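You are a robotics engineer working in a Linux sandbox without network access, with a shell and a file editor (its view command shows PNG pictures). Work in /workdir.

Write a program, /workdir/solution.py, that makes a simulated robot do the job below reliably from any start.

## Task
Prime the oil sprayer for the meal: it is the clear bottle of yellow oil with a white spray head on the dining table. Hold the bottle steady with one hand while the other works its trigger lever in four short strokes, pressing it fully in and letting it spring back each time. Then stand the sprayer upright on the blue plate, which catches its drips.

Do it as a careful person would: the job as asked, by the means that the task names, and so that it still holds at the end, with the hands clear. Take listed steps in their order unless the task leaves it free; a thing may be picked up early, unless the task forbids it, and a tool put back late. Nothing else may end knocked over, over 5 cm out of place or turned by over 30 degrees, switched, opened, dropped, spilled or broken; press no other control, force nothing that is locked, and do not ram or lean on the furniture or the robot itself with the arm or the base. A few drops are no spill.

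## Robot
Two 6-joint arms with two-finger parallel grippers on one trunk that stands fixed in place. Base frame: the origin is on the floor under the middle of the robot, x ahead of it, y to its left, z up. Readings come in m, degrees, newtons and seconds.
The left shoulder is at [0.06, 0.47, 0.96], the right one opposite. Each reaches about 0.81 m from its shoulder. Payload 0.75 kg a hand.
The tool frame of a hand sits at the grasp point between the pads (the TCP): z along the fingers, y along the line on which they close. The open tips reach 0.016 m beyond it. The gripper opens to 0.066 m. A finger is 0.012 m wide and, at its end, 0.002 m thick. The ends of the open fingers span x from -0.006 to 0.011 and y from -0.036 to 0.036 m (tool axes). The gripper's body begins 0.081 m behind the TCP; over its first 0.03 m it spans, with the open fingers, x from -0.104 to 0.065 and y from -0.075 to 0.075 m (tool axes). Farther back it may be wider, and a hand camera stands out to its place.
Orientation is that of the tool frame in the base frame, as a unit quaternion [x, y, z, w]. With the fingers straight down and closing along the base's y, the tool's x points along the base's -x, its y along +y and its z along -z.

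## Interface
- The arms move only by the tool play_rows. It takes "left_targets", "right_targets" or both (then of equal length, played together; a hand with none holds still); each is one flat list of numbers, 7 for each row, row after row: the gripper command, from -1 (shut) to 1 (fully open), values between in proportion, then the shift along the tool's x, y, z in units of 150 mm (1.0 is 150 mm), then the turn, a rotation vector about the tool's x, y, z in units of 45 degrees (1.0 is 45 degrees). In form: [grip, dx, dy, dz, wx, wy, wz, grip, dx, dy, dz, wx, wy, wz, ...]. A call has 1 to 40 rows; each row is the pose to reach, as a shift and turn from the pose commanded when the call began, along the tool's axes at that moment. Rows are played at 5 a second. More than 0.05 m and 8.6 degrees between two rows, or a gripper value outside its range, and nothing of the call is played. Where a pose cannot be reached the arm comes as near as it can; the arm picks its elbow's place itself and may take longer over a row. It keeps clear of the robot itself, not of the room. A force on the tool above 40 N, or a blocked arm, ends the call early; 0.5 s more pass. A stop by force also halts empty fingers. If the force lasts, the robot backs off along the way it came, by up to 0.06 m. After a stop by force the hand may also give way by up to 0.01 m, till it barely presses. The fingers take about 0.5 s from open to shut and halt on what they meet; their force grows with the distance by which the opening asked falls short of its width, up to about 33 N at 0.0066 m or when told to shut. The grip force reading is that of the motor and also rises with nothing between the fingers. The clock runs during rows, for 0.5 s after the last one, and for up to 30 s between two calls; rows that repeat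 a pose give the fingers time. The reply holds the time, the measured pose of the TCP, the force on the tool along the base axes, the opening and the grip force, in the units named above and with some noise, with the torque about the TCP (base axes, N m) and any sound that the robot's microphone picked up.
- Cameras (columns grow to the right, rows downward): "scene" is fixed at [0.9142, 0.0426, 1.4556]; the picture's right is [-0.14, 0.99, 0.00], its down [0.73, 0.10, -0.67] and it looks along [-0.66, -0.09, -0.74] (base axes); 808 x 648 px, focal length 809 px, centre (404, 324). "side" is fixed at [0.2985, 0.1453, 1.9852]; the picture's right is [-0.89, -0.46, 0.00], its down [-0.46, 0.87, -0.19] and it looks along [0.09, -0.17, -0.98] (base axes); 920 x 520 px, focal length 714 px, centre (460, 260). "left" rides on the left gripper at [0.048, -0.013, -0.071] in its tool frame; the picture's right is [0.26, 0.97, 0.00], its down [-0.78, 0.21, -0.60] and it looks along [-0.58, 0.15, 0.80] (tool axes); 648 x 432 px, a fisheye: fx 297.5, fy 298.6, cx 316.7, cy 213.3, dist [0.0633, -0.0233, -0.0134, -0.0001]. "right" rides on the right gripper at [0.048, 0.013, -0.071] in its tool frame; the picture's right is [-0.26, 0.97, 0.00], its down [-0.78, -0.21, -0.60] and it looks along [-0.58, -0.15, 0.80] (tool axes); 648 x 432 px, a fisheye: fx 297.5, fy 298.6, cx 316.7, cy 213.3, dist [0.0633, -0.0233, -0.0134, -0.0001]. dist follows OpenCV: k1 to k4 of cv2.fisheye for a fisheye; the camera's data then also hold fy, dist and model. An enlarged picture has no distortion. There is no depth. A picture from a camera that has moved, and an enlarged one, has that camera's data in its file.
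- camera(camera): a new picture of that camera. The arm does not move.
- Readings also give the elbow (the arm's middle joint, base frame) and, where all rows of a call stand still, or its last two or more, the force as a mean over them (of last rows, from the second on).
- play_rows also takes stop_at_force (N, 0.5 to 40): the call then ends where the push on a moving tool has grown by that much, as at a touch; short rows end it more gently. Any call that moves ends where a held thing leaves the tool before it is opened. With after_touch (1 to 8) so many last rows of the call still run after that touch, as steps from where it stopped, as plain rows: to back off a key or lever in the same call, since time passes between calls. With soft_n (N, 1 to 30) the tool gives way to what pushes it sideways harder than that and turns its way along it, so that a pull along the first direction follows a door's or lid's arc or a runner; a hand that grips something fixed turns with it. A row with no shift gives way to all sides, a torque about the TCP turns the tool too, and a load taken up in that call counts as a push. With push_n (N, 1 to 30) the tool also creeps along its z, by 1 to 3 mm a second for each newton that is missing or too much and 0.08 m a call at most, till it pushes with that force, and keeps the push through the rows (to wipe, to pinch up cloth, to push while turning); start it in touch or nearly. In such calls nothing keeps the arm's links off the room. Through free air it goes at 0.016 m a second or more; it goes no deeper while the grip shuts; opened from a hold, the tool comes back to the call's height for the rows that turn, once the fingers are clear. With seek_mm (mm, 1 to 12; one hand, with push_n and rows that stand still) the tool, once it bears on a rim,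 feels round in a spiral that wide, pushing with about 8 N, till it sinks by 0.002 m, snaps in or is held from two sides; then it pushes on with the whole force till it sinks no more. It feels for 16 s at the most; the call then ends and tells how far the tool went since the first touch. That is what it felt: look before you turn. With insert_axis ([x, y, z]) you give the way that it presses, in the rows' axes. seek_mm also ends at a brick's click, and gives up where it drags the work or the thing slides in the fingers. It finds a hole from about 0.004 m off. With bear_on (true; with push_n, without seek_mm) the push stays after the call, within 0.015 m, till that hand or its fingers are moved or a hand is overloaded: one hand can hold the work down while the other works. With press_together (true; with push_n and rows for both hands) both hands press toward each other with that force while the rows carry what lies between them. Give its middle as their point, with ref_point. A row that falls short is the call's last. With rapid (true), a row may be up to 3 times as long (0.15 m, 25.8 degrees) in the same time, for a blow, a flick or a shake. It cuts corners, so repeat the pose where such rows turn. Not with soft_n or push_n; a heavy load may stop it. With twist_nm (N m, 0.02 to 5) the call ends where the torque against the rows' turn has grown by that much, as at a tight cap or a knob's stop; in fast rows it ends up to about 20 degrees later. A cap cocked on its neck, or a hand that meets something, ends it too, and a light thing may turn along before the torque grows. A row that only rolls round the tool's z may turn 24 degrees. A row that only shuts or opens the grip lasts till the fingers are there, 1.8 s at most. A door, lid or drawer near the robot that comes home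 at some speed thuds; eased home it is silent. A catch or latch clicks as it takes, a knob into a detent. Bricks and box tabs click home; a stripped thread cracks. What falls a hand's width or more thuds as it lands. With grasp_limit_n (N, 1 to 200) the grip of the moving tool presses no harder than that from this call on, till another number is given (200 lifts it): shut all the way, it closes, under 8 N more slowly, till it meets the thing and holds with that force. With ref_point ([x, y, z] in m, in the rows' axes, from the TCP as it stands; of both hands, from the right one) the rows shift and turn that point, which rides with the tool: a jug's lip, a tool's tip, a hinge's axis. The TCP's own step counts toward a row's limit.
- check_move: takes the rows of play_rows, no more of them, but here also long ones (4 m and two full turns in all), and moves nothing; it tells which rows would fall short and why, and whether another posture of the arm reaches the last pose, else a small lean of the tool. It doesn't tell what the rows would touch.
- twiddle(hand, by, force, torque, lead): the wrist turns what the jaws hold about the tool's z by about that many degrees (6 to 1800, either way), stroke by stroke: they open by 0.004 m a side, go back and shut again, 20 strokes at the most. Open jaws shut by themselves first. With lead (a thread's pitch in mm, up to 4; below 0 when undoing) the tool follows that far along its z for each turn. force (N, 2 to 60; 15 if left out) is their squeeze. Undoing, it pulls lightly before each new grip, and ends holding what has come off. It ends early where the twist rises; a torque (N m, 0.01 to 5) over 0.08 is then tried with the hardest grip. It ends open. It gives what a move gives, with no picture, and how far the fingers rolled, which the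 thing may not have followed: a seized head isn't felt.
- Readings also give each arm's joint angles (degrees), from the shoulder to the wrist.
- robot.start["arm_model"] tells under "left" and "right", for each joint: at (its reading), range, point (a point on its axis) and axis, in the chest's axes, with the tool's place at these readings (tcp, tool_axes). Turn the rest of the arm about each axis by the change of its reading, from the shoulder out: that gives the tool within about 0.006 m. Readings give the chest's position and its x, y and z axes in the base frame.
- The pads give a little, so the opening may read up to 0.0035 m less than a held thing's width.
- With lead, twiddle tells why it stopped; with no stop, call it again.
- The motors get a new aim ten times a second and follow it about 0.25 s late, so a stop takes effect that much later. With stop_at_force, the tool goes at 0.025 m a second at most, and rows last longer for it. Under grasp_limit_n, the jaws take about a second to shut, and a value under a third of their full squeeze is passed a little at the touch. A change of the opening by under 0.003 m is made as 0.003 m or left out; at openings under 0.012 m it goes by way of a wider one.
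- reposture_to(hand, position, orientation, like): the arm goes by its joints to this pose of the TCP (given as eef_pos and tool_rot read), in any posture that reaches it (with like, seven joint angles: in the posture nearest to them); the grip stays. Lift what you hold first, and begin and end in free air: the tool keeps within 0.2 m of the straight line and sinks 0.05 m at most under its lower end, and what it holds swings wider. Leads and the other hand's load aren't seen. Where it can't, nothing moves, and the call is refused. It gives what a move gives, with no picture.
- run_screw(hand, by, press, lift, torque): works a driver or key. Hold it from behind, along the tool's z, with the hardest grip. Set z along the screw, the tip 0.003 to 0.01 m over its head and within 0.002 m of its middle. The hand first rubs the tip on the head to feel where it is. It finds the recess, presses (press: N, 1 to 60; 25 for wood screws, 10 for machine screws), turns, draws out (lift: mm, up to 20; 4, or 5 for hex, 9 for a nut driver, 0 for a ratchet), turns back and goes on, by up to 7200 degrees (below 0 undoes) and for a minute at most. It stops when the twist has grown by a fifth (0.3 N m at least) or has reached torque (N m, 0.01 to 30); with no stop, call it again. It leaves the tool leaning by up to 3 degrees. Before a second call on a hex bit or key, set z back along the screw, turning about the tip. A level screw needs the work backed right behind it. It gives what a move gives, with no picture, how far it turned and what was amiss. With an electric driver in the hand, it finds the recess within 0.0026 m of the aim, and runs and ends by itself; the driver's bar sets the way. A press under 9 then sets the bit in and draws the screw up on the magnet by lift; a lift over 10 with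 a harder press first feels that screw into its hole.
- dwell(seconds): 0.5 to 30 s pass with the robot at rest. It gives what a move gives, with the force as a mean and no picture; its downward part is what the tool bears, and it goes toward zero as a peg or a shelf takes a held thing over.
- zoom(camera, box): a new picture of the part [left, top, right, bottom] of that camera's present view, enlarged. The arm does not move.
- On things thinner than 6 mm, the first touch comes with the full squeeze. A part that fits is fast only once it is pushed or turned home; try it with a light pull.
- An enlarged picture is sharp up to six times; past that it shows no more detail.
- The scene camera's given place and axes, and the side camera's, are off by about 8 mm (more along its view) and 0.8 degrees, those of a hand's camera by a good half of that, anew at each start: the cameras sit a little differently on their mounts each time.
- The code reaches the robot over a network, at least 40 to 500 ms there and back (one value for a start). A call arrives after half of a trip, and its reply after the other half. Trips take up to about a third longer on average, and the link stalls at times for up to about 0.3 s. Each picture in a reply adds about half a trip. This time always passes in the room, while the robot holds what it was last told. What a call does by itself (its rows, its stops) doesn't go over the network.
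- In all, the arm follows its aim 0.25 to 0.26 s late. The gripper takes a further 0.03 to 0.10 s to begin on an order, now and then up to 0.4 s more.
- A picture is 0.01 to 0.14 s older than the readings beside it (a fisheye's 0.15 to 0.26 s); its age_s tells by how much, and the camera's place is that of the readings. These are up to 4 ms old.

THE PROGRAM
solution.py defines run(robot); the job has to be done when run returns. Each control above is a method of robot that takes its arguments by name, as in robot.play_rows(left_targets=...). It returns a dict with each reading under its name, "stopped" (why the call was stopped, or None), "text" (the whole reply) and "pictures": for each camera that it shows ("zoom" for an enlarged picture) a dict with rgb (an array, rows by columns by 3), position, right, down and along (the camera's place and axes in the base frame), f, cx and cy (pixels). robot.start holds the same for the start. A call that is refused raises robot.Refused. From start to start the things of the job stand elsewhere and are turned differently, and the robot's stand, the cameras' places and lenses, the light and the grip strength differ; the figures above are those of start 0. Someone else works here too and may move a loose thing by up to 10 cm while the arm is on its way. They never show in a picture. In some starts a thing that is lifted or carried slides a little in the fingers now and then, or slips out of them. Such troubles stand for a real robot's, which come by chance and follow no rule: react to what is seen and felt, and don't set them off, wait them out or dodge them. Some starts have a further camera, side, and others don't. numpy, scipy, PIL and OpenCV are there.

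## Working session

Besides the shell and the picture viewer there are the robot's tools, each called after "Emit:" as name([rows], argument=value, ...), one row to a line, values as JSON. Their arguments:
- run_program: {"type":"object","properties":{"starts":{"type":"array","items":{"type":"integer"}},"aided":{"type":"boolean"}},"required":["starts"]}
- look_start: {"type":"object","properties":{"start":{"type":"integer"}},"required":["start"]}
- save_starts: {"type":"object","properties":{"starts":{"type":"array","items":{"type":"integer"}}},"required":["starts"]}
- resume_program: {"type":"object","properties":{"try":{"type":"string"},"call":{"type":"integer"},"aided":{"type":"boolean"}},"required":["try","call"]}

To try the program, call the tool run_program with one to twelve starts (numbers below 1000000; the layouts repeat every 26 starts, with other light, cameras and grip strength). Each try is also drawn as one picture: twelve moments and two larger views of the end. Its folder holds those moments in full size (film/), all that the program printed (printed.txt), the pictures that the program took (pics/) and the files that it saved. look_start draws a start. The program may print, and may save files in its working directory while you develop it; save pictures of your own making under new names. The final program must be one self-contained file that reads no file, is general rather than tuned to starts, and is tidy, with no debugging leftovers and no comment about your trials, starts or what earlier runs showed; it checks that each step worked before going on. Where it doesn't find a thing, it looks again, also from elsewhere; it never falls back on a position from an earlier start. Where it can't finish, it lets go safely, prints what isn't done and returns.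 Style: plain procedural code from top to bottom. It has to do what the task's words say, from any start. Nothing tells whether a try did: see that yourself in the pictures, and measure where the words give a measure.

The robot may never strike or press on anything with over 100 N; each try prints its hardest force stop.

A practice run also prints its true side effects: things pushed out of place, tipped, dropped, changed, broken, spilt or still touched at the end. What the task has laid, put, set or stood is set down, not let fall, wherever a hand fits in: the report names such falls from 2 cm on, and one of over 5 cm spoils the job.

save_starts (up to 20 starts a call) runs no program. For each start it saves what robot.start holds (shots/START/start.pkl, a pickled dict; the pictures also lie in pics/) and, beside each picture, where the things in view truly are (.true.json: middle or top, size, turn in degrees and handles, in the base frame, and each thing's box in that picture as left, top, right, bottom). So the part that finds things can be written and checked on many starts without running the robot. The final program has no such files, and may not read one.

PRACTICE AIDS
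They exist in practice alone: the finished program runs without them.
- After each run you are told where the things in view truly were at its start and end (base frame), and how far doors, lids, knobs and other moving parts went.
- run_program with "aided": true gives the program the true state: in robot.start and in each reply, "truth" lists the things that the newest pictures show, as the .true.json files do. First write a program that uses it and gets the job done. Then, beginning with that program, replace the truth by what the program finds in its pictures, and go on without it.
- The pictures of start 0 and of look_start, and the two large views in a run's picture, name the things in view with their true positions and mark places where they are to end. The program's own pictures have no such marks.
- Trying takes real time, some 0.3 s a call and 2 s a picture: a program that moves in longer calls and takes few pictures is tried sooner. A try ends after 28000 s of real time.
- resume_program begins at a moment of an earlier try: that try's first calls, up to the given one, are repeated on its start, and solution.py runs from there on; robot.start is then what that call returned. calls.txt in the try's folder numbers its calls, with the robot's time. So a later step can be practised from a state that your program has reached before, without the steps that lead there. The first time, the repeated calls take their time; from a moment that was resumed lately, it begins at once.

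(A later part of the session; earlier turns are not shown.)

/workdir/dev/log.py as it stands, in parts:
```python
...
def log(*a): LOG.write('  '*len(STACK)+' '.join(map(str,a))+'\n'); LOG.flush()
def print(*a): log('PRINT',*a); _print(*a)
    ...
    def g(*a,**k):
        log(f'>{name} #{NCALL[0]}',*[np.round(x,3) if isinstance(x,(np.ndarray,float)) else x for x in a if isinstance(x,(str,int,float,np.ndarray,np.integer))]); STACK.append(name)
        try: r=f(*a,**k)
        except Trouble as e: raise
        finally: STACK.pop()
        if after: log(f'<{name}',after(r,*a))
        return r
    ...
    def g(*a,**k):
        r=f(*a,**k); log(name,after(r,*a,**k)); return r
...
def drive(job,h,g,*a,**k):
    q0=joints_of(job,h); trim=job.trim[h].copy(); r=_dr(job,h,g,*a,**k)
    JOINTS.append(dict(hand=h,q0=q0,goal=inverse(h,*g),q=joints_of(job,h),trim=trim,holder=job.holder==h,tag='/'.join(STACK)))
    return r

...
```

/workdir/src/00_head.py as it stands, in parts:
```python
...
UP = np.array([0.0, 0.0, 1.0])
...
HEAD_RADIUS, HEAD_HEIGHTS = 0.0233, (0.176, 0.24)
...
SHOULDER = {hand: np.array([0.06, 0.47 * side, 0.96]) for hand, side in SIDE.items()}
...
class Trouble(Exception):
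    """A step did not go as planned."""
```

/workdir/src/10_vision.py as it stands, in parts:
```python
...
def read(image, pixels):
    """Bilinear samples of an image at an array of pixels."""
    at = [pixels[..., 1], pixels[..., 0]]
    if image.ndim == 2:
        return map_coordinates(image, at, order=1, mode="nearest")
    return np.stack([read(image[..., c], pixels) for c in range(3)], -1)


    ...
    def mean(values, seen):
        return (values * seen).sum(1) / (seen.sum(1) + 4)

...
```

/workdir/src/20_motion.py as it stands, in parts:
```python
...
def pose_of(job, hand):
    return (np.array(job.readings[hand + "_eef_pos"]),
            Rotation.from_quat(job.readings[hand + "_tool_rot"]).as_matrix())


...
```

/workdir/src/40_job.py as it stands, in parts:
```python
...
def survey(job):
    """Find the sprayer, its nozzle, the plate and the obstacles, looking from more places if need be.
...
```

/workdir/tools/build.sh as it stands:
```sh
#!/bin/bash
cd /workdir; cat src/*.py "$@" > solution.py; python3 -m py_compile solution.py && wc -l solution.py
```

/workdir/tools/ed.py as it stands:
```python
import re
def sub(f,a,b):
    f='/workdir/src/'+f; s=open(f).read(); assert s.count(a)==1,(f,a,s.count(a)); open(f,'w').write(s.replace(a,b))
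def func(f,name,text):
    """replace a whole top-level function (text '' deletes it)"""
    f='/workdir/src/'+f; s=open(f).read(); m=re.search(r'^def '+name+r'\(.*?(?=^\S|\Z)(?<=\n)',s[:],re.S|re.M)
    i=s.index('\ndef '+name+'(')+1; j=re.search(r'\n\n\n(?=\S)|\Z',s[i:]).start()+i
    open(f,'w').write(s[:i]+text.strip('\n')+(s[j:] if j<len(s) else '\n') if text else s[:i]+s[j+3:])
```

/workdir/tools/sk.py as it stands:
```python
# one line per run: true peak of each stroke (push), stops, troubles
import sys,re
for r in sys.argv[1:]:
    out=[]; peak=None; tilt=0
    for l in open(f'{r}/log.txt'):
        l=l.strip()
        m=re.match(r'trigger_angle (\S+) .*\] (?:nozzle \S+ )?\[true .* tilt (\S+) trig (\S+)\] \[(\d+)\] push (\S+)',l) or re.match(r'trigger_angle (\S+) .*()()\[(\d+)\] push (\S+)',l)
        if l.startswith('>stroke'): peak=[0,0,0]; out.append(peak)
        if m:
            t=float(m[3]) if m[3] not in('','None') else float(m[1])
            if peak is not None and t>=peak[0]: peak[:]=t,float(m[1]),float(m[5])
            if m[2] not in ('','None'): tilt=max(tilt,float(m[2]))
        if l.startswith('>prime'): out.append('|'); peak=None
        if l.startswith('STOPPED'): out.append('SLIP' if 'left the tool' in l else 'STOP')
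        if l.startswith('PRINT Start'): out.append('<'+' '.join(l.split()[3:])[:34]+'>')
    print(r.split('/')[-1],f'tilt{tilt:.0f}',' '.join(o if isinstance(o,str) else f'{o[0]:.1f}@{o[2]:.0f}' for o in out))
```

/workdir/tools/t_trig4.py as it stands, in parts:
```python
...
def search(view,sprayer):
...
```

```bash
cd /workdir; cat > /tmp/sd.py <<'EOF'
import re,glob,numpy as np
rows=[]
for f in sorted(glob.glob('runs/0[456]*/log.txt')):
    n=int(f[5:8])
    if n<42 or n in(55,56,57,58,59): continue
    L=open(f).read().split('\n'); i=0
    while i<len(L):
        if L[i].strip().startswith('>set_down'):
            ind=len(L[i])-len(L[i].lstrip()); steps=[]; i+=1
            while i<len(L):
                m=re.match(r'\s*drive (\w) \[(.*?)\] F\[(.*?)\] o(\S+) err \[(.*?)\].*?(?:true \(.*?,.*?,(.*?)\).*)?$',L[i])
                if m:
                    p=np.array(m[2].split(),float); e=np.array(m[5].split(),float); t=re.search(r'true \(.*?,.*?,(.*?)\)',L[i])
                    steps.append((np.hypot(p[0]-.06,p[1]-(.47 if m[1]=='l' else -.47)),p[2],e[2],float(t[1]) if t else np.nan,float(m[3].split()[2]),float(m[4])))
                elif L[i].strip().startswith(('fit','hold','travel','>','PRINT')): break
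                i+=1
            if steps and np.isfinite(steps[-1][3]): rows.append((f,steps))
        else: i+=1
print(len(rows),'set-downs')
free=[];
for f,s in rows:
    for k,(r,z,e,t,fz,o) in enumerate(s):
        if t>s[-1][3]+0.0025: free.append((e/1e3/r,r,e,(s[k-1][1]-z) if k else np.nan,f[5:-8],k))
free.sort(reverse=True)
for x in free[:8]: print([round(v,4) if isinstance(v,float) else v for v in map(lambda v:float(v) if isinstance(v,np.floating) else v,x)])
R=np.array([s[-1][0] for f,s in rows]); print('reach hist',np.histogram(R,np.arange(.35,.85,.05)))
for lo in np.arange(.35,.8,.05):
    a=[x for x in free if lo<=x[1]<lo+.05]
    if a: print(round(lo,2),len(a),'max free lead mm',max(x[2] for x in a))
EOF
python3 /tmp/sd.py; python3 tools/sk.py runs/04[23]_* runs/05[0-24]_* runs/06[0134]_* 2>/dev/null | grep -o '[0-9.]*@' | tr -d @ | sort -n | uniq -c | head -12
```

```text
358 set-downs
[0.0175, 0.6359, 11.1, 0.008, '047_start112', 1]
[0.0161, 0.6696, 10.8, 0.008, '049_start6', 1]
[0.0158, 0.6562, 10.4, 0.006, '060_start280', 1]
[0.0156, 0.5497, 8.6, 0.007, '044_start18', 8]
[0.0154, 0.5646, 8.7, 0.007, '054_start272', 2]
[0.0153, 0.616, 9.4, 0.006, '048_start35', 1]
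[0.0152, 0.6823, 10.4, 0.006, '049_start6', 1]
[0.0148, 0.5483, 8.1, 0.009, '044_start18', 6]
reach hist (array([ 1,  9, 15, 36, 71, 93, 79, 52,  2]), array([0.35, 0.4 , 0.45, 0.5 , 0.55, 0.6 , 0.65, 0.7 , 0.75, 0.8 ]))
0.4 21 max free lead mm 2.1
0.45 36 max free lead mm 5.9
0.5 93 max free lead mm 8.6
0.55 130 max free lead mm 8.7
0.6 142 max free lead mm 11.1
0.65 170 max free lead mm 10.8
0.7 78 max free lead mm 4.4
      1 2.0
      1 2.1
      1 18.4
      2 19.0
      2 19.2
      1 19.4
      3 19.5
      5 19.6
      2 19.7
      3 19.8
      6 19.9
    371 20.0
```

```bash
cd /workdir; for s in 533 534 536 542; do echo == $s; grep -E '^ *(trigger_angle|>prime|<check_place)' runs/064_start$s/log.txt | sed -E 's/trigger_angle ([-0-9]+\.[0-9])[0-9e-]* grip point in tool/\1/; s/ nozzle [-0-9.]+//; s/\[true //; s/ F \[.*//; s/ +/ /g' | tail -n 17 | cut -c1-150; done
```

```text
== 533
<check_place 0.007 believed [ -30. -205.] (0.461,0.028,0.786) nz -173 tilt 4 trig -0.0] plate [0.49, 0.236, 0.761]
>prime #91
 3.4 [-2.9 0. -0.2] axis [-54.8 -0.1 -16.6] (0.460,0.027,0.787) nz -173 tilt 4 trig -0.0] [44] push 8.0
 12.4 [-3. -0.1 -0.1] axis [-54.8 -0.3 -16.7] (0.459,0.025,0.789) nz -174 tilt 5 trig 12.0] [45] push 8.0
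 14.3 [-3.1 -0. 0. ] axis [-54.9 -0.3 -16.3] (0.460,0.024,0.790) nz -174 tilt 5 trig 14.5] [46] push 12.0
 19.2 [-3.3 0.1 0.1] axis [-55.1 0.1 -15.9] (0.459,0.024,0.791) nz -174 tilt 4 trig 19.2] [47] push 16.0
 19.0 [-3.4 0.1 0.1] axis [-55.1 0.2 -15.9] (0.459,0.023,0.791) nz -174 tilt 4 trig 19.0] [48] push 18.0
 3.0 [-3.1 0.1 -0.7] axis [-54.5 0.8 -17.7] (0.461,0.027,0.789) nz -174 tilt 6 trig -0.0] [49] push 16.0
 20.0 [-3.3 0.1 -0.6] axis [-54.5 0.7 -17.7] (0.457,0.022,0.790) nz -175 tilt 6 trig 19.8] [50] push 16.0
 2.1 [-3.1 0. -1. ] axis [-53.7 0.8 -19.8] (0.460,0.027,0.789) nz -174 tilt 9 trig -0.0] [51] push 16.0
 20.2 [-3.1 0.1 -1.1] axis [-53.9 0.9 -19.4] (0.455,0.022,0.788) nz -175 tilt 8 trig 20.0] [52] push 16.0
 1.7 [-2.9 0.1 -1.5] axis [-53.2 1. -21.3] (0.461,0.028,0.787) nz -174 tilt 10 trig -0.0] [53] push 16.0
 20.2 [-2.9 0.2 -1.4] axis [-53.3 1. -20.9] (0.456,0.024,0.788) nz -175 tilt 10 trig 20.0] [54] push 16.0
 2.9 [-2.8 0.2 -1.9] axis [-52.6 1.2 -22.8] (0.461,0.029,0.787) nz -174 tilt 12 trig -0.0] [55] push 16.0
<check_place 0.006 believed [-6. 2.] (0.490,0.232,0.785) nz -177 tilt 2 trig -0.0] plate [0.49, 0.236, 0.761]
== 534
>prime #38
 0.1 [-0. 0. -4.7] axis [-55.2 -0.1 -15.3] (0.477,0.021,0.787) nz 4 tilt 1 trig -0.0] [21] push 8.0
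 10.2 [-0.4 0.4 -5.3] axis [-55.1 1.2 -15.7] (0.474,0.020,0.785) nz 4 tilt 3 trig 10.6] [22] push 8.0
 12.6 [-0.7 0.4 -5.4] axis [-55. 1.8 -15.9] (0.474,0.020,0.785) nz 4 tilt 4 trig 13.3] [23] push 12.0
 15.7 [-0.9 0.5 -5.5] axis [-55. 2.2 -15.9] (0.475,0.020,0.786) nz 4 tilt 4 trig 16.5] [24] push 16.0
 19.0 [-1.1 0.5 -5.5] axis [-55. 2.6 -15.9] (0.475,0.019,0.786) nz 4 tilt 5 trig 19.4] [25] push 18.1
 19.6 [-1.2 0.6 -5.7] axis [-55. 3.1 -15.8] (0.476,0.019,0.785) nz 4 tilt 5 trig 20.0] [26] push 20.1
 19.7 [-1.7 0.7 -5.8] axis [-54.9 4. -15.8] (0.475,0.018,0.785) nz 4 tilt 6 trig 20.0] [27] push 22.1
 -0.4 [-1.7 0.6 -5.9] axis [-54.4 3.8 -17.7] (0.477,0.018,0.785) nz 2 tilt 5 trig -0.0] [28] push 20.1
 19.2 [-2.4 1. -6.2] axis [-54.3 5.4 -17.6] (0.476,0.017,0.786) nz 3 tilt 8 trig 20.0] [29] push 20.1
 -2.4 [-2.8 1. -5.6] axis [-53.5 5.6 -19.7] (0.477,0.017,0.786) nz 1 tilt 9 trig -0.0] [30] push 20.1
 20.2 [-3. 0.7 -6. ] axis [-53.4 5.1 -20.2] (0.476,0.015,0.784) nz 1 tilt 10 trig 20.0] [31] push 20.1
 0.5 [-2.6 0.7 -6.3] axis [-52.2 4.7 -23.2] (0.476,0.016,0.784) nz -1 tilt 11 trig -0.0] [32] push 20.1
 18.2 [-2.9 1.5 -6.1] axis [-51.8 6. -23.8] (0.475,0.014,0.782) nz -1 tilt 12 trig 20.0] [33] push 20.1
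 18.9 [-3.1 1.2 -6.1] axis [-52.2 6.1 -22.9] (0.475,0.014,0.782) nz 0 tilt 12 trig 20.0] [34] push 22.1
 18.7 [-3.4 1.3 -6.2] axis [-52.5 6.7 -21.9] (0.475,0.014,0.782) nz 0 tilt 12 trig 20.0] [35] push 24.1
<check_place 0.009 believed [5. 8.] (0.469,0.003,0.787) nz 1 tilt 3 trig -0.0] plate [0.478, 0.019, 0.761]
== 536
<check_place 0.010 believed [ 22. -162.] (0.532,-0.224,0.776) nz 58 tilt 5 trig -0.0] plate [0.52, -0.055, 0.761]
<check_place 0.005 believed [ 4. -7.] (0.529,-0.062,0.799) nz 175 tilt 3 trig -0.0] plate [0.52, -0.055, 0.761]
>prime #101
 -2.2 [-0.5 0.6 -1.7] axis [-55.3 0.3 -14.9] (0.509,-0.050,0.796) nz 175 tilt 3 trig -0.0] [54] push 8.0
 17.0 [-1.6 -0.2 -2.1] axis [-55.4 -2. -14.5] (0.518,-0.058,0.798) nz 174 tilt 7 trig 16.8] [55] push 8.0
 19.2 [-1.7 -0.2 -2.3] axis [-55.4 -2.4 -14.6] (0.519,-0.058,0.799) nz 174 tilt 7 trig 19.0] [56] push 12.0
 20.4 [-2.3 -0.4 -2.5] axis [-55.3 -3.4 -14.4] (0.520,-0.058,0.800) nz 174 tilt 9 trig 20.0] [57] push 16.0
 1.1 [-2.4 -0.5 -2.5] axis [-55.4 -3.7 -14.3] (0.512,-0.051,0.799) nz 176 tilt 7 trig -0.0] [58] push 16.0
 20.2 [-2.7 -0.7 -2.6] axis [-55.4 -4.6 -13.9] (0.522,-0.059,0.801) nz 174 tilt 10 trig 20.0] [59] push 16.0
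 1.1 [-2.8 -0.6 -2.6] axis [-55.3 -4.4 -14.3] (0.512,-0.052,0.799) nz 176 tilt 8 trig -0.0] [60] push 16.0
 20.3 [-2.8 -0.7 -2.7] axis [-55.3 -4.6 -14.3] (0.522,-0.059,0.800) nz 174 tilt 10 trig 20.0] [61] push 16.0
 1.1 [-2.9 -0.7 -2.6] axis [-55.3 -4.4 -14.4] (0.512,-0.052,0.799) nz 176 tilt 8 trig -0.0] [62] push 16.0
 20.3 [-2.8 -0.8 -2.8] axis [-55.3 -4.9 -14.3] (0.522,-0.059,0.802) nz 174 tilt 11 trig 20.0] [63] push 16.0
 1.0 [-3. -0.7 -2.8] axis [-55.1 -4.9 -15. ] (0.513,-0.051,0.801) nz 176 tilt 8 trig -0.0] [64] push 16.0
<check_place 0.003 believed [ 3. -1.] (0.525,-0.056,0.803) nz 175 tilt 3 trig -0.0] plate [0.52, -0.055, 0.761]
== 542
<check_place 0.002 believed [ -0. -199.] (0.486,0.048,0.789) nz -175 tilt 0 trig -0.0] plate [0.488, 0.249, 0.761]
>prime #87
 1.8 [-4.6 -0. 2.5] axis [-54.8 -0.3 -16.8] (0.486,0.048,0.790) nz -175 tilt 0 trig -0.0] [45] push 8.0
 10.2 [-4.6 -0. 2.4] axis [-54.8 -0.4 -16.7] (0.492,0.052,0.791) nz -173 tilt 1 trig 10.3] [46] push 8.0
 12.6 [-4.7 -0. 2.4] axis [-54.8 -0.2 -16.7] (0.493,0.052,0.792) nz -173 tilt 1 trig 12.6] [47] push 12.0
 15.5 [-4.7 0. 2.4] axis [-54.8 -0. -16.6] (0.493,0.051,0.792) nz -173 tilt 1 trig 15.7] [48] push 16.0
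 18.2 [-5.5 0.4 2.1] axis [-54.8 1.7 -16.7] (0.492,0.050,0.792) nz -173 tilt 3 trig 18.3] [49] push 18.1
 19.9 [-5.8 0.7 2. ] axis [-54.8 2.6 -16.5] (0.492,0.050,0.792) nz -173 tilt 4 trig 20.0] [50] push 20.1
 -0.1 [-6. 0.6 1.8] axis [-54.5 3. -17.3] (0.486,0.047,0.791) nz -175 tilt 3 trig -0.0] [51] push 20.1
 19.8 [-7. 1.5 1.4] axis [-54.4 5.4 -17. ] (0.492,0.048,0.792) nz -174 tilt 7 trig 20.0] [52] push 20.1
 20.0 [-7.4 1.6 1.3] axis [-54.3 6.2 -17. ] (0.492,0.049,0.792) nz -174 tilt 7 trig 20.0] [53] push 22.1
 0.1 [-7.4 1.5 1.1] axis [-54.1 6.3 -17.9] (0.487,0.048,0.790) nz -175 tilt 7 trig -0.0] [54] push 20.1
 19.8 [-7.7 1.9 0.9] axis [-54. 7.1 -17.9] (0.493,0.050,0.791) nz -174 tilt 8 trig 20.0] [55] push 20.1
 0.1 [-7.6 1.7 0.7] axis [-53.6 7.1 -18.9] (0.488,0.049,0.790) nz -176 tilt 8 trig -0.0] [56] push 20.1
 20.0 [-7.8 1.9 0.6] axis [-53.6 7.5 -18.9] (0.493,0.050,0.792) nz -175 tilt 9 trig 20.0] [57] push 20.1
 -1.6 [-7.9 0.7 1.9] axis [-54. 5.9 -18.3] (0.488,0.049,0.790) nz -176 tilt 8 trig -0.0] [58] push 20.1
<check_place 0.001 believed [ 1. -0.] (0.488,0.251,0.791) nz -177 tilt 4 trig -0.0] plate [0.488, 0.249, 0.761]
```

```bash
cd /workdir; cat > /tmp/e.py <<'EOF'
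import sys; sys.path.insert(0,'tools')
from ed import *
func('40_job.py','set_down','''
def set_down(job):
    """Lower the bottle in short steps until the hand stays farther above its goal than friction can hold it."""
    hand = job.holder
    goal, tool = pose_of(job, hand)
    lag = 0.023 * np.linalg.norm((goal - SHOULDER[hand])[:2])
    for _ in range(18):
        before, goal = pose_of(job, hand)[0][2], goal - 0.01 * UP
        drive(job, hand, (goal, tool), 0.02)
        height = pose_of(job, hand)[0][2]
        if (before - height < 0.003 and height - goal[2] > lag) or job.readings[hand + "_opening"] < HEAD_RADIUS:
            return
    raise Trouble("the bottle finds nothing to stand on")
''')
EOF
python3 /tmp/e.py; bash tools/build.sh dev/log.py
python3 - <<'EOF'
import glob,re,collections
d=collections.defaultdict(list)
for f in glob.glob('/workdir/runs/0[3-6]*/log.txt'):
    s=int(re.search(r'start(\d+)',f)[1]); t=open(f).read()
    m=re.search(r'<survey.*true \(([-.\d]+),([-.\d]+)',t); g=re.search(r'drive.*true \(([-.\d]+),([-.\d]+)',t)
    if m and g: d[s%26].append((float(m[1]),float(m[2]),float(g[1]),float(g[2]),f[14:-8]))
import numpy as np
n=0
for k,v in sorted(d.items()):
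    a=np.array([x[:4] for x in v]); med=np.median(a,0); n+=len(v)
    for x,r in zip(v,a):
        if np.abs(r-med).max()>0.01: print(k,x,med)
print(n,'logs')
EOF
```

```text
1687 solution.py
234 logs
```

Emit:
run_program(starts=[543,544,545,565,547,562,563,566,567,569,559,591], aided=true)

```text
start 543: the program ran to its end; ended at 350 s after 212 calls; force stops 0; side effects: none; picture: runs/065_start543/film.png
truly, at the start (base frame, m): oil sprayer middle [0.318, -0.196, 0.87], turned -109.0 degrees; oil sprayer trigger middle [0.33, -0.16, 0.943], turned to -0.0 degrees (shut 0.0, open 20.0); side plate middle [0.526, 0.006, 0.761], turned -47.0 degrees; mug middle [0.322, -0.418, 0.798], turned -155.0 degrees; tea jug middle [0.653, -0.378, 0.807], turned -115.0 degrees
truly, at the end (base frame, m): oil sprayer middle [0.52, 0.008, 0.875], turned -24.0 degrees; oil sprayer trigger middle [0.486, 0.024, 0.948], turned to -0.0 degrees (shut 0.0, open 20.0); side plate middle [0.526, 0.006, 0.761], turned -47.0 degrees; mug middle [0.322, -0.418, 0.798], turned -155.0 degrees
truly, parts that move: oil sprayer trigger turns from 0 (shut) to 20 (open) degrees: -0 at the start, -0 to 20 on the way, -0 at the end
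Starting again: the bottle has slid in the fingers
The sprayer is primed and stands on the blue plate.

start 544: the program ran to its end; ended at 255 s after 120 calls; force stops 0; side effects: none; picture: runs/065_start544/film.png
truly, at the start (base frame, m): oil sprayer middle [0.519, -0.131, 0.87], turned -95.0 degrees; oil sprayer trigger middle [0.523, -0.094, 0.943], turned to -0.0 degrees (shut 0.0, open 20.0); side plate middle [0.51, 0.07, 0.761], turned 90.0 degrees
truly, at the end (base frame, m): oil sprayer middle [0.501, 0.072, 0.875], turned -27.0 degrees; oil sprayer trigger middle [0.468, 0.089, 0.948], turned to -0.0 degrees (shut 0.0, open 20.0); side plate middle [0.51, 0.07, 0.761], turned 90.0 degrees
truly, parts that move: oil sprayer trigger turns from 0 (shut) to 20 (open) degrees: -0 at the start, -0 to 20 on the way, -0 at the end
The sprayer is primed and stands on the blue plate.

start 545: the program ran to its end; ended at 191 s after 114 calls; force stops 0; side effects: none; picture: runs/065_start545/film.png
truly, at the start (base frame, m): oil sprayer middle [0.515, -0.05, 0.87], turned -32.0 degrees; oil sprayer trigger middle [0.483, -0.03, 0.943], turned to -0.0 degrees (shut 0.0, open 20.0); side plate middle [0.51, 0.12, 0.761], turned 90.0 degrees
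truly, at the end (base frame, m): oil sprayer middle [0.511, 0.113, 0.875], turned -27.0 degrees; oil sprayer trigger middle [0.478, 0.13, 0.948], turned to -0.0 degrees (shut 0.0, open 20.0); side plate middle [0.51, 0.12, 0.761], turned 90.0 degrees
truly, parts that move: oil sprayer trigger turns from 0 (shut) to 20 (open) degrees: -0 at the start, -0 to 20 on the way, -0 at the end
The sprayer is primed and stands on the blue plate.

start 565: the program ran to its end; ended at 366 s after 224 calls; force stops 0; side effects: none; picture: runs/065_start565/film.png
truly, at the start (base frame, m): oil sprayer middle [0.34, -0.162, 0.87], turned -117.0 degrees; oil sprayer trigger middle [0.356, -0.128, 0.943], turned to -0.0 degrees (shut 0.0, open 20.0); side plate middle [0.552, -0.028, 0.761], turned 45.0 degrees; mug middle [0.322, -0.418, 0.798], turned -155.0 degrees; tea jug middle [0.653, -0.378, 0.807], turned -115.0 degrees
truly, at the end (base frame, m): oil sprayer middle [0.55, -0.032, 0.875], turned -22.0 degrees; oil sprayer trigger middle [0.516, -0.018, 0.948], turned to -0.0 degrees (shut 0.0, open 20.0); side plate middle [0.552, -0.028, 0.761], turned 45.0 degrees; mug middle [0.322, -0.418, 0.798], turned -155.0 degrees; tea jug middle [0.653, -0.378, 0.807], turned -115.0 degrees
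truly, parts that move: oil sprayer trigger turns from 0 (shut) to 20 (open) degrees: -0 at the start, -0 to 20 on the way, -0 at the end
Starting again: a move of the right hand was stopped: stopped in row 7 (right hand): the held thing left the tool; the commanded pose is now the measured one
The sprayer is primed and stands on the blue plate.

start 547: the program ran to its end; ended at 420 s after 222 calls; force stops 0; side effects: none; picture: runs/065_start547/film.png
truly, at the start (base frame, m): oil sprayer middle [0.343, -0.22, 0.87], turned 175.0 degrees; oil sprayer trigger middle [0.38, -0.224, 0.943], turned to -0.0 degrees (shut 0.0, open 20.0); side plate middle [0.544, 0.019, 0.761], turned 130.0 degrees; mug middle [0.322, -0.418, 0.798], turned -155.0 degrees
truly, at the end (base frame, m): oil sprayer middle [0.548, 0.016, 0.875], turned 7.0 degrees; oil sprayer trigger middle [0.51, 0.012, 0.948], turned to -0.0 degrees (shut 0.0, open 20.0); side plate middle [0.544, 0.019, 0.761], turned 130.0 degrees; mug middle [0.322, -0.418, 0.798], turned -155.0 degrees
truly, parts that move: oil sprayer trigger turns from 0 (shut) to 20 (open) degrees: -0 at the start, -0 to 20 on the way, -0 at the end
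Starting again: the bottle has slid in the fingers
The sprayer is primed and stands on the blue plate.

start 562: the program ran to its end; ended at 604 s after 318 calls; force stops 0; side effects: none; picture: runs/065_start562/film.png
truly, at the start (base frame, m): oil sprayer middle [0.341, -0.148, 0.87], turned -23.0 degrees; oil sprayer trigger middle [0.307, -0.134, 0.943], turned to -0.0 degrees (shut 0.0, open 20.0); side plate middle [0.52, -0.055, 0.761], turned 132.0 degrees; mug middle [0.322, -0.418, 0.798], turned -155.0 degrees; tea jug middle [0.653, -0.378, 0.807], turned -115.0 degrees; dinner plate middle [0.481, -0.58, 0.761], turned 45.0 degrees
truly, at the end (base frame, m): oil sprayer middle [0.525, -0.05, 0.875], turned -14.0 degrees; oil sprayer trigger middle [0.488, -0.041, 0.948], turned to -0.0 degrees (shut 0.0, open 20.0); side plate middle [0.52, -0.055, 0.761], turned 132.0 degrees; mug middle [0.322, -0.418, 0.798], turned -155.0 degrees; tea jug middle [0.653, -0.378, 0.807], turned -115.0 degrees
truly, parts that move: oil sprayer trigger turns from 0 (shut) to 20 (open) degrees: -0 at the start, -0 to 20 on the way, -0 at the end
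Starting again: the bottle has slid in the fingers
Starting again: a move of the right hand was stopped: stopped in row 7 (right hand): the held thing left the tool; the commanded pose is now the measured one
Starting again: the bottle has slid in the fingers
The sprayer is primed and stands on the blue plate.

start 563: the program ran to its end; ended at 242 s after 124 calls; force stops 0; side effects: none; picture: runs/065_start563/film.png
truly, at the start (base frame, m): oil sprayer middle [0.526, -0.168, 0.87], turned 101.0 degrees; oil sprayer trigger middle [0.533, -0.205, 0.943], turned to -0.0 degrees (shut 0.0, open 20.0); side plate middle [0.525, 0.064, 0.761], turned 0.0 degrees
truly, at the end (base frame, m): oil sprayer middle [0.529, 0.049, 0.875], turned 164.0 degrees; oil sprayer trigger middle [0.564, 0.038, 0.948], turned to -0.0 degrees (shut 0.0, open 20.0); side plate middle [0.525, 0.064, 0.761], turned 0.0 degrees
truly, parts that move: oil sprayer trigger turns from 0 (shut) to 20 (open) degrees: -0 at the start, -0 to 20 on the way, -0 at the end
The sprayer is primed and stands on the blue plate.

start 566: the program ran to its end; ended at 329 s after 208 calls; force stops 0; side effects: none; picture: runs/065_start566/film.png
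truly, at the start (base frame, m): oil sprayer middle [0.366, -0.145, 0.87], turned 93.0 degrees; oil sprayer trigger middle [0.367, -0.182, 0.943], turned to -0.0 degrees (shut 0.0, open 20.0); side plate middle [0.552, -0.028, 0.761], turned 45.0 degrees; mug middle [0.322, -0.418, 0.798], turned -155.0 degrees; tea jug middle [0.653, -0.378, 0.807], turned -115.0 degrees
truly, at the end (base frame, m): oil sprayer middle [0.542, -0.023, 0.875], turned -8.0 degrees; oil sprayer trigger middle [0.505, -0.018, 0.948], turned to -0.0 degrees (shut 0.0, open 20.0); side plate middle [0.552, -0.028, 0.761], turned 45.0 degrees; mug middle [0.322, -0.418, 0.798], turned -155.0 degrees
truly, parts that move: oil sprayer trigger turns from 0 (shut) to 20 (open) degrees: -0 at the start, -0 to 20 on the way, -0 at the end
Starting again: the bottle has slid in the fingers
The sprayer is primed and stands on the blue plate.

start 567: the program ran to its end; ended at 264 s after 169 calls; force stops 0; side effects: none; picture: runs/065_start567/film.png
truly, at the start (base frame, m): oil sprayer middle [0.675, -0.129, 0.87], turned -8.0 degrees; oil sprayer trigger middle [0.638, -0.125, 0.943], turned to -0.0 degrees (shut 0.0, open 20.0); side plate middle [0.508, -0.008, 0.761], turned 6.0 degrees
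truly, at the end (base frame, m): oil sprayer middle [0.506, -0.002, 0.875], turned -11.0 degrees; oil sprayer trigger middle [0.469, 0.005, 0.948], turned to -0.0 degrees (shut 0.0, open 20.0); side plate middle [0.508, -0.008, 0.761], turned 6.0 degrees
truly, parts that move: oil sprayer trigger turns from 0 (shut) to 20 (open) degrees: -0 at the start, -0 to 20 on the way, -0 at the end
The sprayer is primed and stands on the blue plate.

start 569: the program ran to its end; ended at 285 s after 172 calls; force stops 0; side effects: none; picture: runs/065_start569/film.png
truly, at the start (base frame, m): oil sprayer middle [0.318, -0.196, 0.87], turned -109.0 degrees; oil sprayer trigger middle [0.33, -0.16, 0.943], turned to -0.0 degrees (shut 0.0, open 20.0); side plate middle [0.526, 0.006, 0.761], turned -47.0 degrees; mug middle [0.322, -0.418, 0.798], turned -155.0 degrees; tea jug middle [0.653, -0.378, 0.807], turned -115.0 degrees
truly, at the end (base frame, m): oil sprayer middle [0.531, 0.005, 0.875], turned 178.0 degrees; oil sprayer trigger middle [0.568, 0.003, 0.948], turned to -0.0 degrees (shut 0.0, open 20.0); side plate middle [0.526, 0.006, 0.761], turned -47.0 degrees; mug middle [0.322, -0.418, 0.798], turned -155.0 degrees
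truly, parts that move: oil sprayer trigger turns from 0 (shut) to 20 (open) degrees: -0 at the start, -0 to 20 on the way, -0 at the end
Starting again: the bottle has slid in the fingers
The sprayer is primed and stands on the blue plate.

start 559: the program ran to its end; ended at 264 s after 137 calls; force stops 0; side effects: none; picture: runs/065_start559/film.png
truly, at the start (base frame, m): oil sprayer middle [0.514, -0.031, 0.87], turned 62.0 degrees; oil sprayer trigger middle [0.497, -0.064, 0.943], turned to -0.0 degrees (shut 0.0, open 20.0); side plate middle [0.49, 0.236, 0.761], turned -7.0 degrees; mug middle [0.624, -0.167, 0.798], turned -110.0 degrees
truly, at the end (base frame, m): oil sprayer middle [0.491, 0.225, 0.875], turned 11.0 degrees; oil sprayer trigger middle [0.455, 0.218, 0.948], turned to -0.0 degrees (shut 0.0, open 20.0); side plate middle [0.49, 0.236, 0.761], turned -7.0 degrees
truly, parts that move: oil sprayer trigger turns from 0 (shut) to 20 (open) degrees: -0 at the start, -0 to 20 on the way, -0 at the end
The sprayer is primed and stands on the blue plate.

start 591: the program ran to its end; ended at 403 s after 210 calls; force stops 0; side effects: none; picture: runs/065_start591/film.png
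truly, at the start (base frame, m): oil sprayer middle [0.34, -0.162, 0.87], turned -117.0 degrees; oil sprayer trigger middle [0.357, -0.128, 0.943], turned to -0.0 degrees (shut 0.0, open 20.0); side plate middle [0.552, -0.028, 0.761], turned 45.0 degrees; mug middle [0.323, -0.418, 0.798], turned -155.0 degrees; tea jug middle [0.653, -0.378, 0.807], turned -115.0 degrees; dinner plate middle [0.481, -0.58, 0.761], turned 45.0 degrees
truly, at the end (base frame, m): oil sprayer middle [0.546, -0.033, 0.875], turned 179.0 degrees; oil sprayer trigger middle [0.583, -0.034, 0.948], turned to -0.0 degrees (shut 0.0, open 20.0); side plate middle [0.552, -0.028, 0.761], turned 45.0 degrees; mug middle [0.323, -0.418, 0.798], turned -155.0 degrees
truly, parts that move: oil sprayer trigger turns from 0 (shut) to 20 (open) degrees: -0 at the start, -0 to 20 on the way, -0 at the end
Starting again: a move of the left hand was stopped: stopped in row 6 (left hand): the held thing left the tool; the commanded pose is now the measured one
Starting again: the bottle has slid in the fingers
The sprayer is primed and stands on the blue plate.
```

```bash
cd /workdir; python3 tools/sk.py runs/065_*; sed -i "s/if n<42 or n in(55,56,57,58,59): continue/if n<65: continue/" /tmp/sd.py; python3 /tmp/sd.py | head -4; grep -h -A1 -B1 -E '^ *set_grip [lr] .* o0.06' runs/065_*/log.txt | grep set_grip | sed -E 's/.*true \([-.0-9]+,[-.0-9]+,([.0-9]+)\) nz \S+ tilt (\S+).*/z \1 tilt \2/' | sort | uniq -c
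```

```text
065_start543 tilt3 <the bottle has slid in the fingers> | 20.0@16 20.0@16 20.0@16 20.0@16
065_start544 tilt6 | 19.8@20 20.0@20 20.0@20 20.0@20
065_start545 tilt3 | 20.0@16 20.0@18 20.0@16 20.0@16
065_start547 tilt6 <the bottle has slid in the fingers> | 19.9@16 20.0@16 20.0@16 20.0@16
065_start559 tilt5 | 20.0@20 20.0@20 20.0@20 20.0@20
065_start562 tilt7 <the bottle has slid in the fingers> SLIP <a move of the right hand was stopp> <the bottle has slid in the fingers> SLIP | 20.0@16 20.0@16 20.0@16 20.0@16
065_start563 tilt9 | 20.0@18 20.0@16 20.0@16 20.0@16
065_start565 tilt11 SLIP <a move of the right hand was stopp> | 20.0@22 20.0@22 20.0@22 20.0@22
065_start566 tilt11 <the bottle has slid in the fingers> | 19.4@8 19.5@8 20.0@8 20.0@8
065_start567 tilt6 | 20.0@8 20.0@12 20.0@12 20.0@12
065_start569 tilt13 | 20.0@18 20.0@16 20.0@16 20.0@18 <the bottle has slid in the fingers>
065_start591 tilt18 SLIP <a move of the left hand was stoppe> | 18.6@12 20.0@16 20.0@16 20.0@16 <the bottle has slid in the fingers>
28 set-downs
[0.0115, 0.6613, 7.6, 0.01, '065_start547', 1]
[0.0109, 0.6634, 7.2, 0.01, '065_start547', 2]
[0.0104, 0.6613, 6.9, nan, '065_start547', 0]
     14 z 0.750 tilt 0
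      2 z 0.750 tilt 1
     11 z 0.755 tilt 0
      1 z 0.755 tilt 1
      1 z 0.771 tilt 8
      1 z 0.777 tilt 6
      1 z 0.785 tilt 13
      1 z 0.786 tilt 5
      1 z 0.787 tilt 11
      1 z 0.788 tilt 5
      1 z 0.788 tilt 6
      1 z 0.789 tilt 2
      1 z 0.793 tilt 8
      1 z 0.796 tilt 18
      1 z 0.796 tilt 2
      1 z 0.801 tilt 4
```

```bash
cd /workdir; for s in 591 566 569; do echo == $s; grep -E '^ *(trigger_angle|>prime)' runs/065_start$s/log.txt | sed -E 's/trigger_angle ([-0-9]+\.[0-9])[0-9e-]* grip point in tool/\1/; s/\[true //; s/ F \[.*//; s/ +/ /g' | tail -n 17 | cut -c1-150; done; grep -A16 '>approach_trigger' runs/065_start591/log.txt | cut -c1-190; cat tools/t_trig.py | head -30
```

```text
== 591
>prime #129
 2.5 [-3.9 -0.2 2.7] axis [-55.1 -0.5 -15.8] nozzle 89.3 (0.395,-0.117,0.801) nz -22 tilt 3 trig -0.0] [63] push 8.0
 19.3 [-3.9 -0.2 2.6] axis [-55.1 -0.6 -15.8] nozzle 82.0 (0.391,-0.117,0.800) nz -23 tilt 3 trig 16.9] [64] push 8.0
 18.8 [-4.2 -0.5 2.4] axis [-55. -1.3 -16.1] nozzle 79.7 (0.390,-0.117,0.800) nz -23 tilt 4 trig 18.6] [65] push 12.0
 -0.2 [-4.1 -0.5 1.9] axis [-54.4 -1.7 -18. ] nozzle 79.1 (0.397,-0.114,0.798) nz -21 tilt 6 trig -0.0] [66] push 8.0
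 14.4 [-4.1 -0.6 2. ] axis [-54.3 -1.7 -18.1] nozzle 79.4 (0.394,-0.115,0.798) nz -22 tilt 6 trig 14.7] [67] push 8.0
 16.1 [-4.1 -0.6 1.9] axis [-54.2 -1.7 -18.5] nozzle 79.9 (0.393,-0.115,0.797) nz -21 tilt 7 trig 16.4] [68] push 12.0
 19.8 [-4.4 -0.8 1.8] axis [-54. -2.5 -18.9] nozzle 80.7 (0.394,-0.114,0.798) nz -21 tilt 7 trig 20.0] [69] push 16.0
 0.9 [-4.6 -0.8 1.4] axis [-53.5 -3.3 -20.2] nozzle 81.0 (0.397,-0.112,0.797) nz -20 tilt 9 trig -0.0] [70] push 16.0
 20.2 [-5.9 -0.5 2.8] axis [-53.5 -4.9 -19.9] nozzle 83.4 (0.394,-0.110,0.794) nz -19 tilt 12 trig 20.0] [71] push 16.0
 1.1 [-5.2 -2.2 -0.2] axis [-51.6 -6.6 -24.1] nozzle 84.1 (0.395,-0.110,0.795) nz -18 tilt 15 trig -0.0] [72] push 16.0
 20.0 [-5.5 -2.5 -0.7] axis [-50.4 -7.5 -26.2] nozzle 86.2 (0.395,-0.108,0.794) nz -17 tilt 18 trig 20.0] [73] push 16.0
 3.6 [-5.9 -1.7 -0.3] axis [-50. -7.2 -27. ] nozzle 87.8 (0.394,-0.109,0.795) nz -16 tilt 18 trig -0.0] [74] push 16.0
== 566
>prime #128
 -3.3 [ 0.6 0.3 -0.1] axis [-55.4 0.1 -14.6] nozzle 99.8 (0.396,-0.093,0.790) nz 173 tilt 2 trig -0.0] [66] push 8.0
 20.0 [ 0.8 0.3 -0.4] axis [-55. -0. -16.2] nozzle 100.3 (0.398,-0.095,0.789) nz 173 tilt 4 trig 19.4] [67] push 8.0
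 0.5 [ 0.8 0.3 -0.4] axis [-54.9 0. -16.3] nozzle 100.4 (0.395,-0.094,0.789) nz 174 tilt 4 trig -0.0] [68] push 8.0
 20.0 [ 1. 0.3 -0.6] axis [-54.5 -0.1 -17.6] nozzle 100.7 (0.398,-0.095,0.790) nz 173 tilt 5 trig 19.5] [69] push 8.0
 1.7 [ 0.9 0.3 -0.6] axis [-54.5 -0.1 -17.8] nozzle 102.0 (0.396,-0.094,0.789) nz 174 tilt 5 trig -0.0] [70] push 8.0
 20.6 [ 1.3 0.3 -1. ] axis [-53.6 -0.3 -20.3] nozzle 100.5 (0.398,-0.096,0.789) nz 173 tilt 9 trig 20.0] [71] push 8.0
 0.7 [ 1.4 0.4 -1.1] axis [-53.5 -0.4 -20.5] nozzle 101.1 (0.396,-0.095,0.788) nz 174 tilt 9 trig -0.0] [72] push 8.0
 20.5 [ 1.7 0.3 -1.5] axis [-52.8 -0.6 -22.3] nozzle 100.8 (0.398,-0.097,0.789) nz 173 tilt 11 trig 20.0] [73] push 8.0
 2.6 [ 1.7 0.4 -1.5] axis [-52.7 -0.6 -22.5] nozzle 104.5 (0.395,-0.096,0.787) nz 174 tilt 11 trig -0.0] [74] push 8.0
== 569
>prime #89
 0.4 [-1.3 -0.3 -1.2] axis [-55.1 -0.1 -15.8] nozzle 86.5 (0.400,-0.096,0.788) nz -19 tilt 1 trig -0.0] [45] push 8.0
 14.9 [-1.4 -0.6 -2.7] axis [-54.3 -1.6 -18.1] nozzle 87.5 (0.399,-0.094,0.786) nz -18 tilt 4 trig 15.5] [46] push 8.0
 17.0 [-1.6 -0.6 -2.9] axis [-54.3 -2.2 -18.1] nozzle 88.1 (0.398,-0.094,0.786) nz -18 tilt 4 trig 17.5] [47] push 12.0
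 19.6 [-2.1 -0.7 -3.1] axis [-54.3 -3. -18. ] nozzle 88.8 (0.399,-0.093,0.786) nz -18 tilt 5 trig 20.0] [48] push 16.0
 19.7 [-2.3 -0.8 -3.2] axis [-54.3 -3.4 -17.9] nozzle 89.4 (0.399,-0.093,0.786) nz -18 tilt 5 trig 20.0] [49] push 18.0
 0.0 [-2.2 -0.8 -3.2] axis [-54.2 -3.5 -18.1] nozzle 88.4 (0.400,-0.092,0.786) nz -17 tilt 4 trig -0.0] [50] push 16.0
 19.4 [-2.5 -1. -3.6] axis [-54. -4.2 -18.8] nozzle 89.8 (0.400,-0.091,0.784) nz -17 tilt 6 trig 20.0] [51] push 16.0
 -0.2 [-2.4 -0.9 -3.8] axis [-53.2 -3.9 -20.9] nozzle 90.4 (0.401,-0.091,0.785) nz -15 tilt 7 trig -0.0] [52] push 16.0
 19.4 [-2.5 -1.1 -4.1] axis [-52.8 -4.4 -21.8] nozzle 92.2 (0.400,-0.090,0.786) nz -15 tilt 9 trig 20.0] [53] push 16.0
 0.1 [-2.4 -0.9 -4.3] axis [-52.2 -4. -23.3] nozzle 92.0 (0.402,-0.090,0.786) nz -14 tilt 10 trig -0.0] [54] push 16.0
 18.8 [-2.8 -1.4 -4.5] axis [-51.6 -4.8 -24.5] nozzle 94.1 (0.401,-0.089,0.784) nz -13 tilt 12 trig 20.0] [55] push 16.0
 18.7 [-3. -1.4 -4.6] axis [-51.5 -5.3 -24.5] nozzle 94.3 (0.400,-0.089,0.784) nz -13 tilt 12 trig 20.0] [56] push 18.0
 -0.3 [-2.1 -1. -5.1] axis [-50.4 -4.7 -26.9] nozzle 92.5 (0.401,-0.089,0.785) nz -12 tilt 13 trig -0.0] [57] push 16.0
  >approach_trigger #129 right 86.716
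    travel r [ 0.387 -0.194  1.206] F[1 3 5] o0.066 err [ 0.2 -0.7  1.5] q[22.8, -18.9, 0.0, 117.9, -83.8, -40.0, 52.3] t255.0
    travel r [ 0.355 -0.208  0.948] F[0 2 7] o0.066 err [ 1.6 -0.2  3.5] q[22.5, -2.3, 0.0, 138.0, -84.1, -40.6, 52.3] t256.5
    fit [61] foot [ 0.3929 -0.1164  0.7994] lean [-2.4  2.9] nz -15.8 q [0.76, 0.56, 1.57]
    fit [61] foot [ 0.3884 -0.129   0.8003] lean [-1.3  6.2] nz -15.7 q [0.89, 0.65, 0.94]
    drive r [ 0.356 -0.202  0.967] F[ 2 -1 -2] o0.066 err [ 0.5 -0.1 -1.9] [-0.4  0.4 -0.3] t261.4 [true (0.394,-0.117,0.801) nz -22 tilt 3 trig -0.0]
    fit [62] foot [ 0.3996 -0.1086  0.7969] lean [-4.4  0.4] nz -15.8 q [0.75, 0.55, 1.28]
    fit [62] foot [ 0.3884 -0.1274  0.7995] lean [-1.2  6. ] nz -15.6 q [0.81, 0.48, 0.82]
    sight_trigger [62] foot [ 0.3897 -0.1234  0.8001] lean [-1.5  5.4] nz -15.4 q [0.75, 0.71, 0.43, 0.62, 0.4]
    set_grip r [ 0.355 -0.201  0.967] F[ 3  0 -6] o0.0 [true (0.395,-0.117,0.801) nz -22 tilt 3 trig -0.0]
    drive r [ 0.458 -0.174  0.988] F[ 2 -1 -1] o0.0 err [-1.   0.2 -0.8] [ 0.1 -0.1  0.3] t268.2 [true (0.395,-0.117,0.801) nz -22 tilt 3 trig -0.0]
  <approach_trigger [ 0.4708 -0.1202  0.9843]
  trigger_angle 2.558635557140455 grip point in tool [-3.9 -0.2  2.7] axis [-55.1  -0.5 -15.8] nozzle 89.3 [true (0.395,-0.117,0.801) nz -22 tilt 3 trig -0.0] [63] push 8.0 F [4.0, 3.0] o0.0
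  drive r [ 0.472 -0.116  0.983] F[ 5  2 -3] o0.0 err [ 0.   1.  -1.2] [-0.   0.2  0.2] t272.3 [true (0.395,-0.117,0.801) nz -22 tilt 3 trig -0.0]
  travel r [ 0.473 -0.116  0.983] F[-2 -2 -2] o0.0 err [ 0.2 -0.1 -0.1] q[26.1, 19.9, 0.0, 110.0, -68.9, -47.1, 50.2] t273.3
  >stroke #139 right 1.0 False
    trigger_angle 19.335008986559092 grip point in tool [-3.9 -0.2  2.6] axis [-55.1  -0.6 -15.8] nozzle 82.0 [true (0.391,-0.117,0.800) nz -23 tilt 3 trig 16.9] [64] push 8.0 F [9.0, 8.0] o
# benchmark of the trigger reading on logged holder pictures
import sys; sys.path.insert(0,'/workdir/tools')
from common import *
from multiprocessing import Pool
from types import SimpleNamespace
S=load_src(); np.set_printoptions(suppress=True,linewidth=220,precision=1)
Q={}; _ft=S.fit_trigger
def ft(v,p): r=_ft(v,p); Q.update(r['quality']); return r
S.fit_trigger=ft
def groups(first):
    G=[]
    for r in sorted(glob.glob('/workdir/runs/0*/data.pkl')):
        n=r.split('/')[-2]
        if int(n[:3])<first: continue
        D=run_data(r[:-9]); g=[]
        for i,e in enumerate(D+[{'tag':'','cam':1,'holder':2}]):
            if not isinstance(e,dict): break
            if e['tag'] in('prime','prime/stroke') and e['cam']==e['holder'] and 'oil sprayer trigger' in e['truth']: g.append((i,e))
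            elif g: G.append((n,g)); g=[]
    return G
def run_group(a):
    n,g=a; job=SimpleNamespace(held=g[0][1]['held'],holder=g[0][1]['holder'],mounts=g[0][1]['mounts'],gains=g[0][1]['gains']); out=[]
    for i,e in g:
        job.readings=e['readings']; v=view_of(S,e); S.look=lambda job,c:v; Q.clear()
        try: a=S.trigger_angle(job)
        except S.Trouble: a=np.nan
        out.append((i,e['truth']['oil sprayer trigger']['now'],a,dict(job.held,q=Q.get('trigger',0))))
    return n,out
if __name__=='__main__':
    with Pool(2) as p: R=p.map(run_group,groups(int(sys.argv[1]) if len(sys.argv)>1 else 20))
```

```bash
cd /workdir; cat > tools/pitch.py <<'EOF'
# per priming: change of the bottle's pitch (tool z part of its axis) and roll in the pads, on presses and on releases
import re,sys,numpy as np
R=[]
for r in sys.argv[1:]:
    cur=None
    for l in open(r+'/log.txt'):
        s=l.strip()
        if s.startswith('>prime'): cur=dict(run=r[5:],seq=[]); R.append(cur)
        m=re.match(r'>approach_trigger #\d+ (\w+) (\S+)',s)
        if m: cur['presser'],cur['skew']=m[1],float(m[2])
        m=re.match(r'trigger_angle (\S+) .* axis \[(.*?)\] nozzle (\S+).*push (\S+)',s)
        if m: cur['seq'].append((l.startswith('    '),*map(float,m[2].split()),float(m[3]),float(m[4])))
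rows=[]
for c in R:
    q=np.array(c['seq'],float)
    if len(q)<9: continue
    d=np.diff(q[:,3]); press=q[1:,0]>0; s=np.sign(c['skew'])
    rows.append((c['presser']=='left',s,abs(c['skew']),q[-1,5],d[press].sum(),d[~press].sum(),q[-1,3]-q[0,3],s*(q[-1,2]-q[0,2]),abs(q[len(q)//2,4])))
A=np.array(rows,float); np.set_printoptions(suppress=True,precision=1,linewidth=200)
print('n',len(A),'total pitch pct',np.percentile(A[:,6],[0,5,25,50,75,95,100]),'roll',np.percentile(A[:,7],[0,5,25,50,75,95,100]))
for h in (0,1):
    for s in (-1,1):
        a=A[(A[:,0]==h)&(A[:,1]==s)]
        if len(a): print('presser','RL'[h],'side',s,'n',len(a),'press %.1f release %.1f total %.1f sd %.1f min %.1f max %.1f roll %.1f'%(*a[:,4:7].mean(0),a[:,6].std(),a[:,6].min(),a[:,6].max(),a[:,7].mean()))
for lo,hi in((0,85),(85,95),(95,130)):
    a=A[(A[:,8]>=lo)&(A[:,8]<hi)]
    if len(a): print('skew',lo,hi,len(a),'total %.1f sd %.1f'%(a[:,6].mean(),a[:,6].std()))
for lo,hi in((0,13),(13,17),(17,31)):
    a=A[(A[:,3]>=lo)&(A[:,3]<hi)]
    if len(a): print('push',lo,hi,len(a),'total %.1f sd %.1f roll %.1f'%(a[:,6].mean(),a[:,6].std(),a[:,7].mean()))
EOF
python3 tools/pitch.py runs/04[23]_* runs/05[0-4]_* runs/06[01345]_*; sed -n 30,60p tools/t_trig.py
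```

```text
n 125 total pitch pct [-13.9  -9.4  -4.9  -2.   -0.6   3.1   7.3] roll [-8.9 -6.6 -3.9 -2.7 -1.7 -0.2  0. ]
presser R side -1 n 30 press 0.8 release -3.2 total -2.3 sd 2.4 min -8.6 max 2.2 roll -2.8
presser R side 1 n 7 press -2.7 release -5.2 total -7.9 sd 4.4 min -12.9 max -0.7 roll -4.1
presser L side -1 n 12 press -2.5 release -3.4 total -5.9 sd 4.3 min -13.9 max -0.5 roll -5.4
presser L side 1 n 76 press 1.5 release -3.3 total -1.8 sd 3.4 min -9.2 max 7.3 roll -2.6
skew 0 85 15 total -5.1 sd 2.9
skew 85 95 99 total -2.4 sd 3.8
skew 95 130 11 total -2.1 sd 2.7
push 0 13 43 total -4.1 sd 3.2 roll -1.8
push 13 17 38 total -3.1 sd 3.3 roll -3.1
push 17 31 44 total -1.0 sd 3.9 roll -4.1
    with Pool(2) as p: R=p.map(run_group,groups(int(sys.argv[1]) if len(sys.argv)>1 else 20))
    pickle.dump(R,open('/tmp/trig.pkl','wb'))
    for n,o in R: print(f'{n}:{o[0][0]}',' '.join(f'{t:.0f}({a-t:+.1f})' for i,t,a,h in o).replace('-0(','0('))
    A=np.array([(t,a) for n,o in R for i,t,a,h in o])
    for name,m in(('rest',A[:,0]<1),('mid',(A[:,0]>1)&(A[:,0]<16)),('full',A[:,0]>=16)):
        d=A[m,1]-A[m,0]; print(name,m.sum(),'mean %.2f sd %.2f'%(np.nanmean(d),np.nanstd(d)),np.round(np.nanpercentile(d,[0,5,50,95,100]),2))
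```

```bash
cd /workdir; cat >> tools/t_trig.py <<'EOF'
    bad=[(round(a-t,1),n,i,t) for n,o in R for i,t,a,h in o if t>=12 and abs(a-t)>1.1]; print('off',sorted(bad))
    print('lost',[(n,i) for n,o in R for i,t,a,h in o if np.isnan(a)])
EOF
time python3 tools/t_trig.py 60 | tail -5; cp /tmp/trig.pkl /tmp/trig_base.pkl
```

```text
rest 260 mean 0.46 sd 1.62 [-3.7 -2.7  0.8  2.6  3.7]
mid 59 mean -0.05 sd 0.56 [-1.4 -1.  -0.   0.7  1.1]
full 284 mean 0.14 sd 0.44 [-1.8 -0.5  0.2  0.7  2.4]
off [(np.float64(-1.8), '064_start534', 33, 20.0), (np.float64(-1.5), '061_start287', 126, 13.6), (np.float64(-1.2), '064_start534', 35, 20.0), (np.float64(-1.2), '064_start541', 49, 12.0), (np.float64(-1.2), '065_start569', 56, 20.0), (np.float64(-1.1), '065_start569', 55, 20.0), (np.float64(1.1), '060_start280', 65, 20.0), (np.float64(1.5), '065_start563', 31, 20.0), (np.float64(2.4), '065_start591', 64, 16.9)]
lost [('064_start534', 36)]
real	6m4.534s
user	10m45.627s
sys	0m13.993s
```

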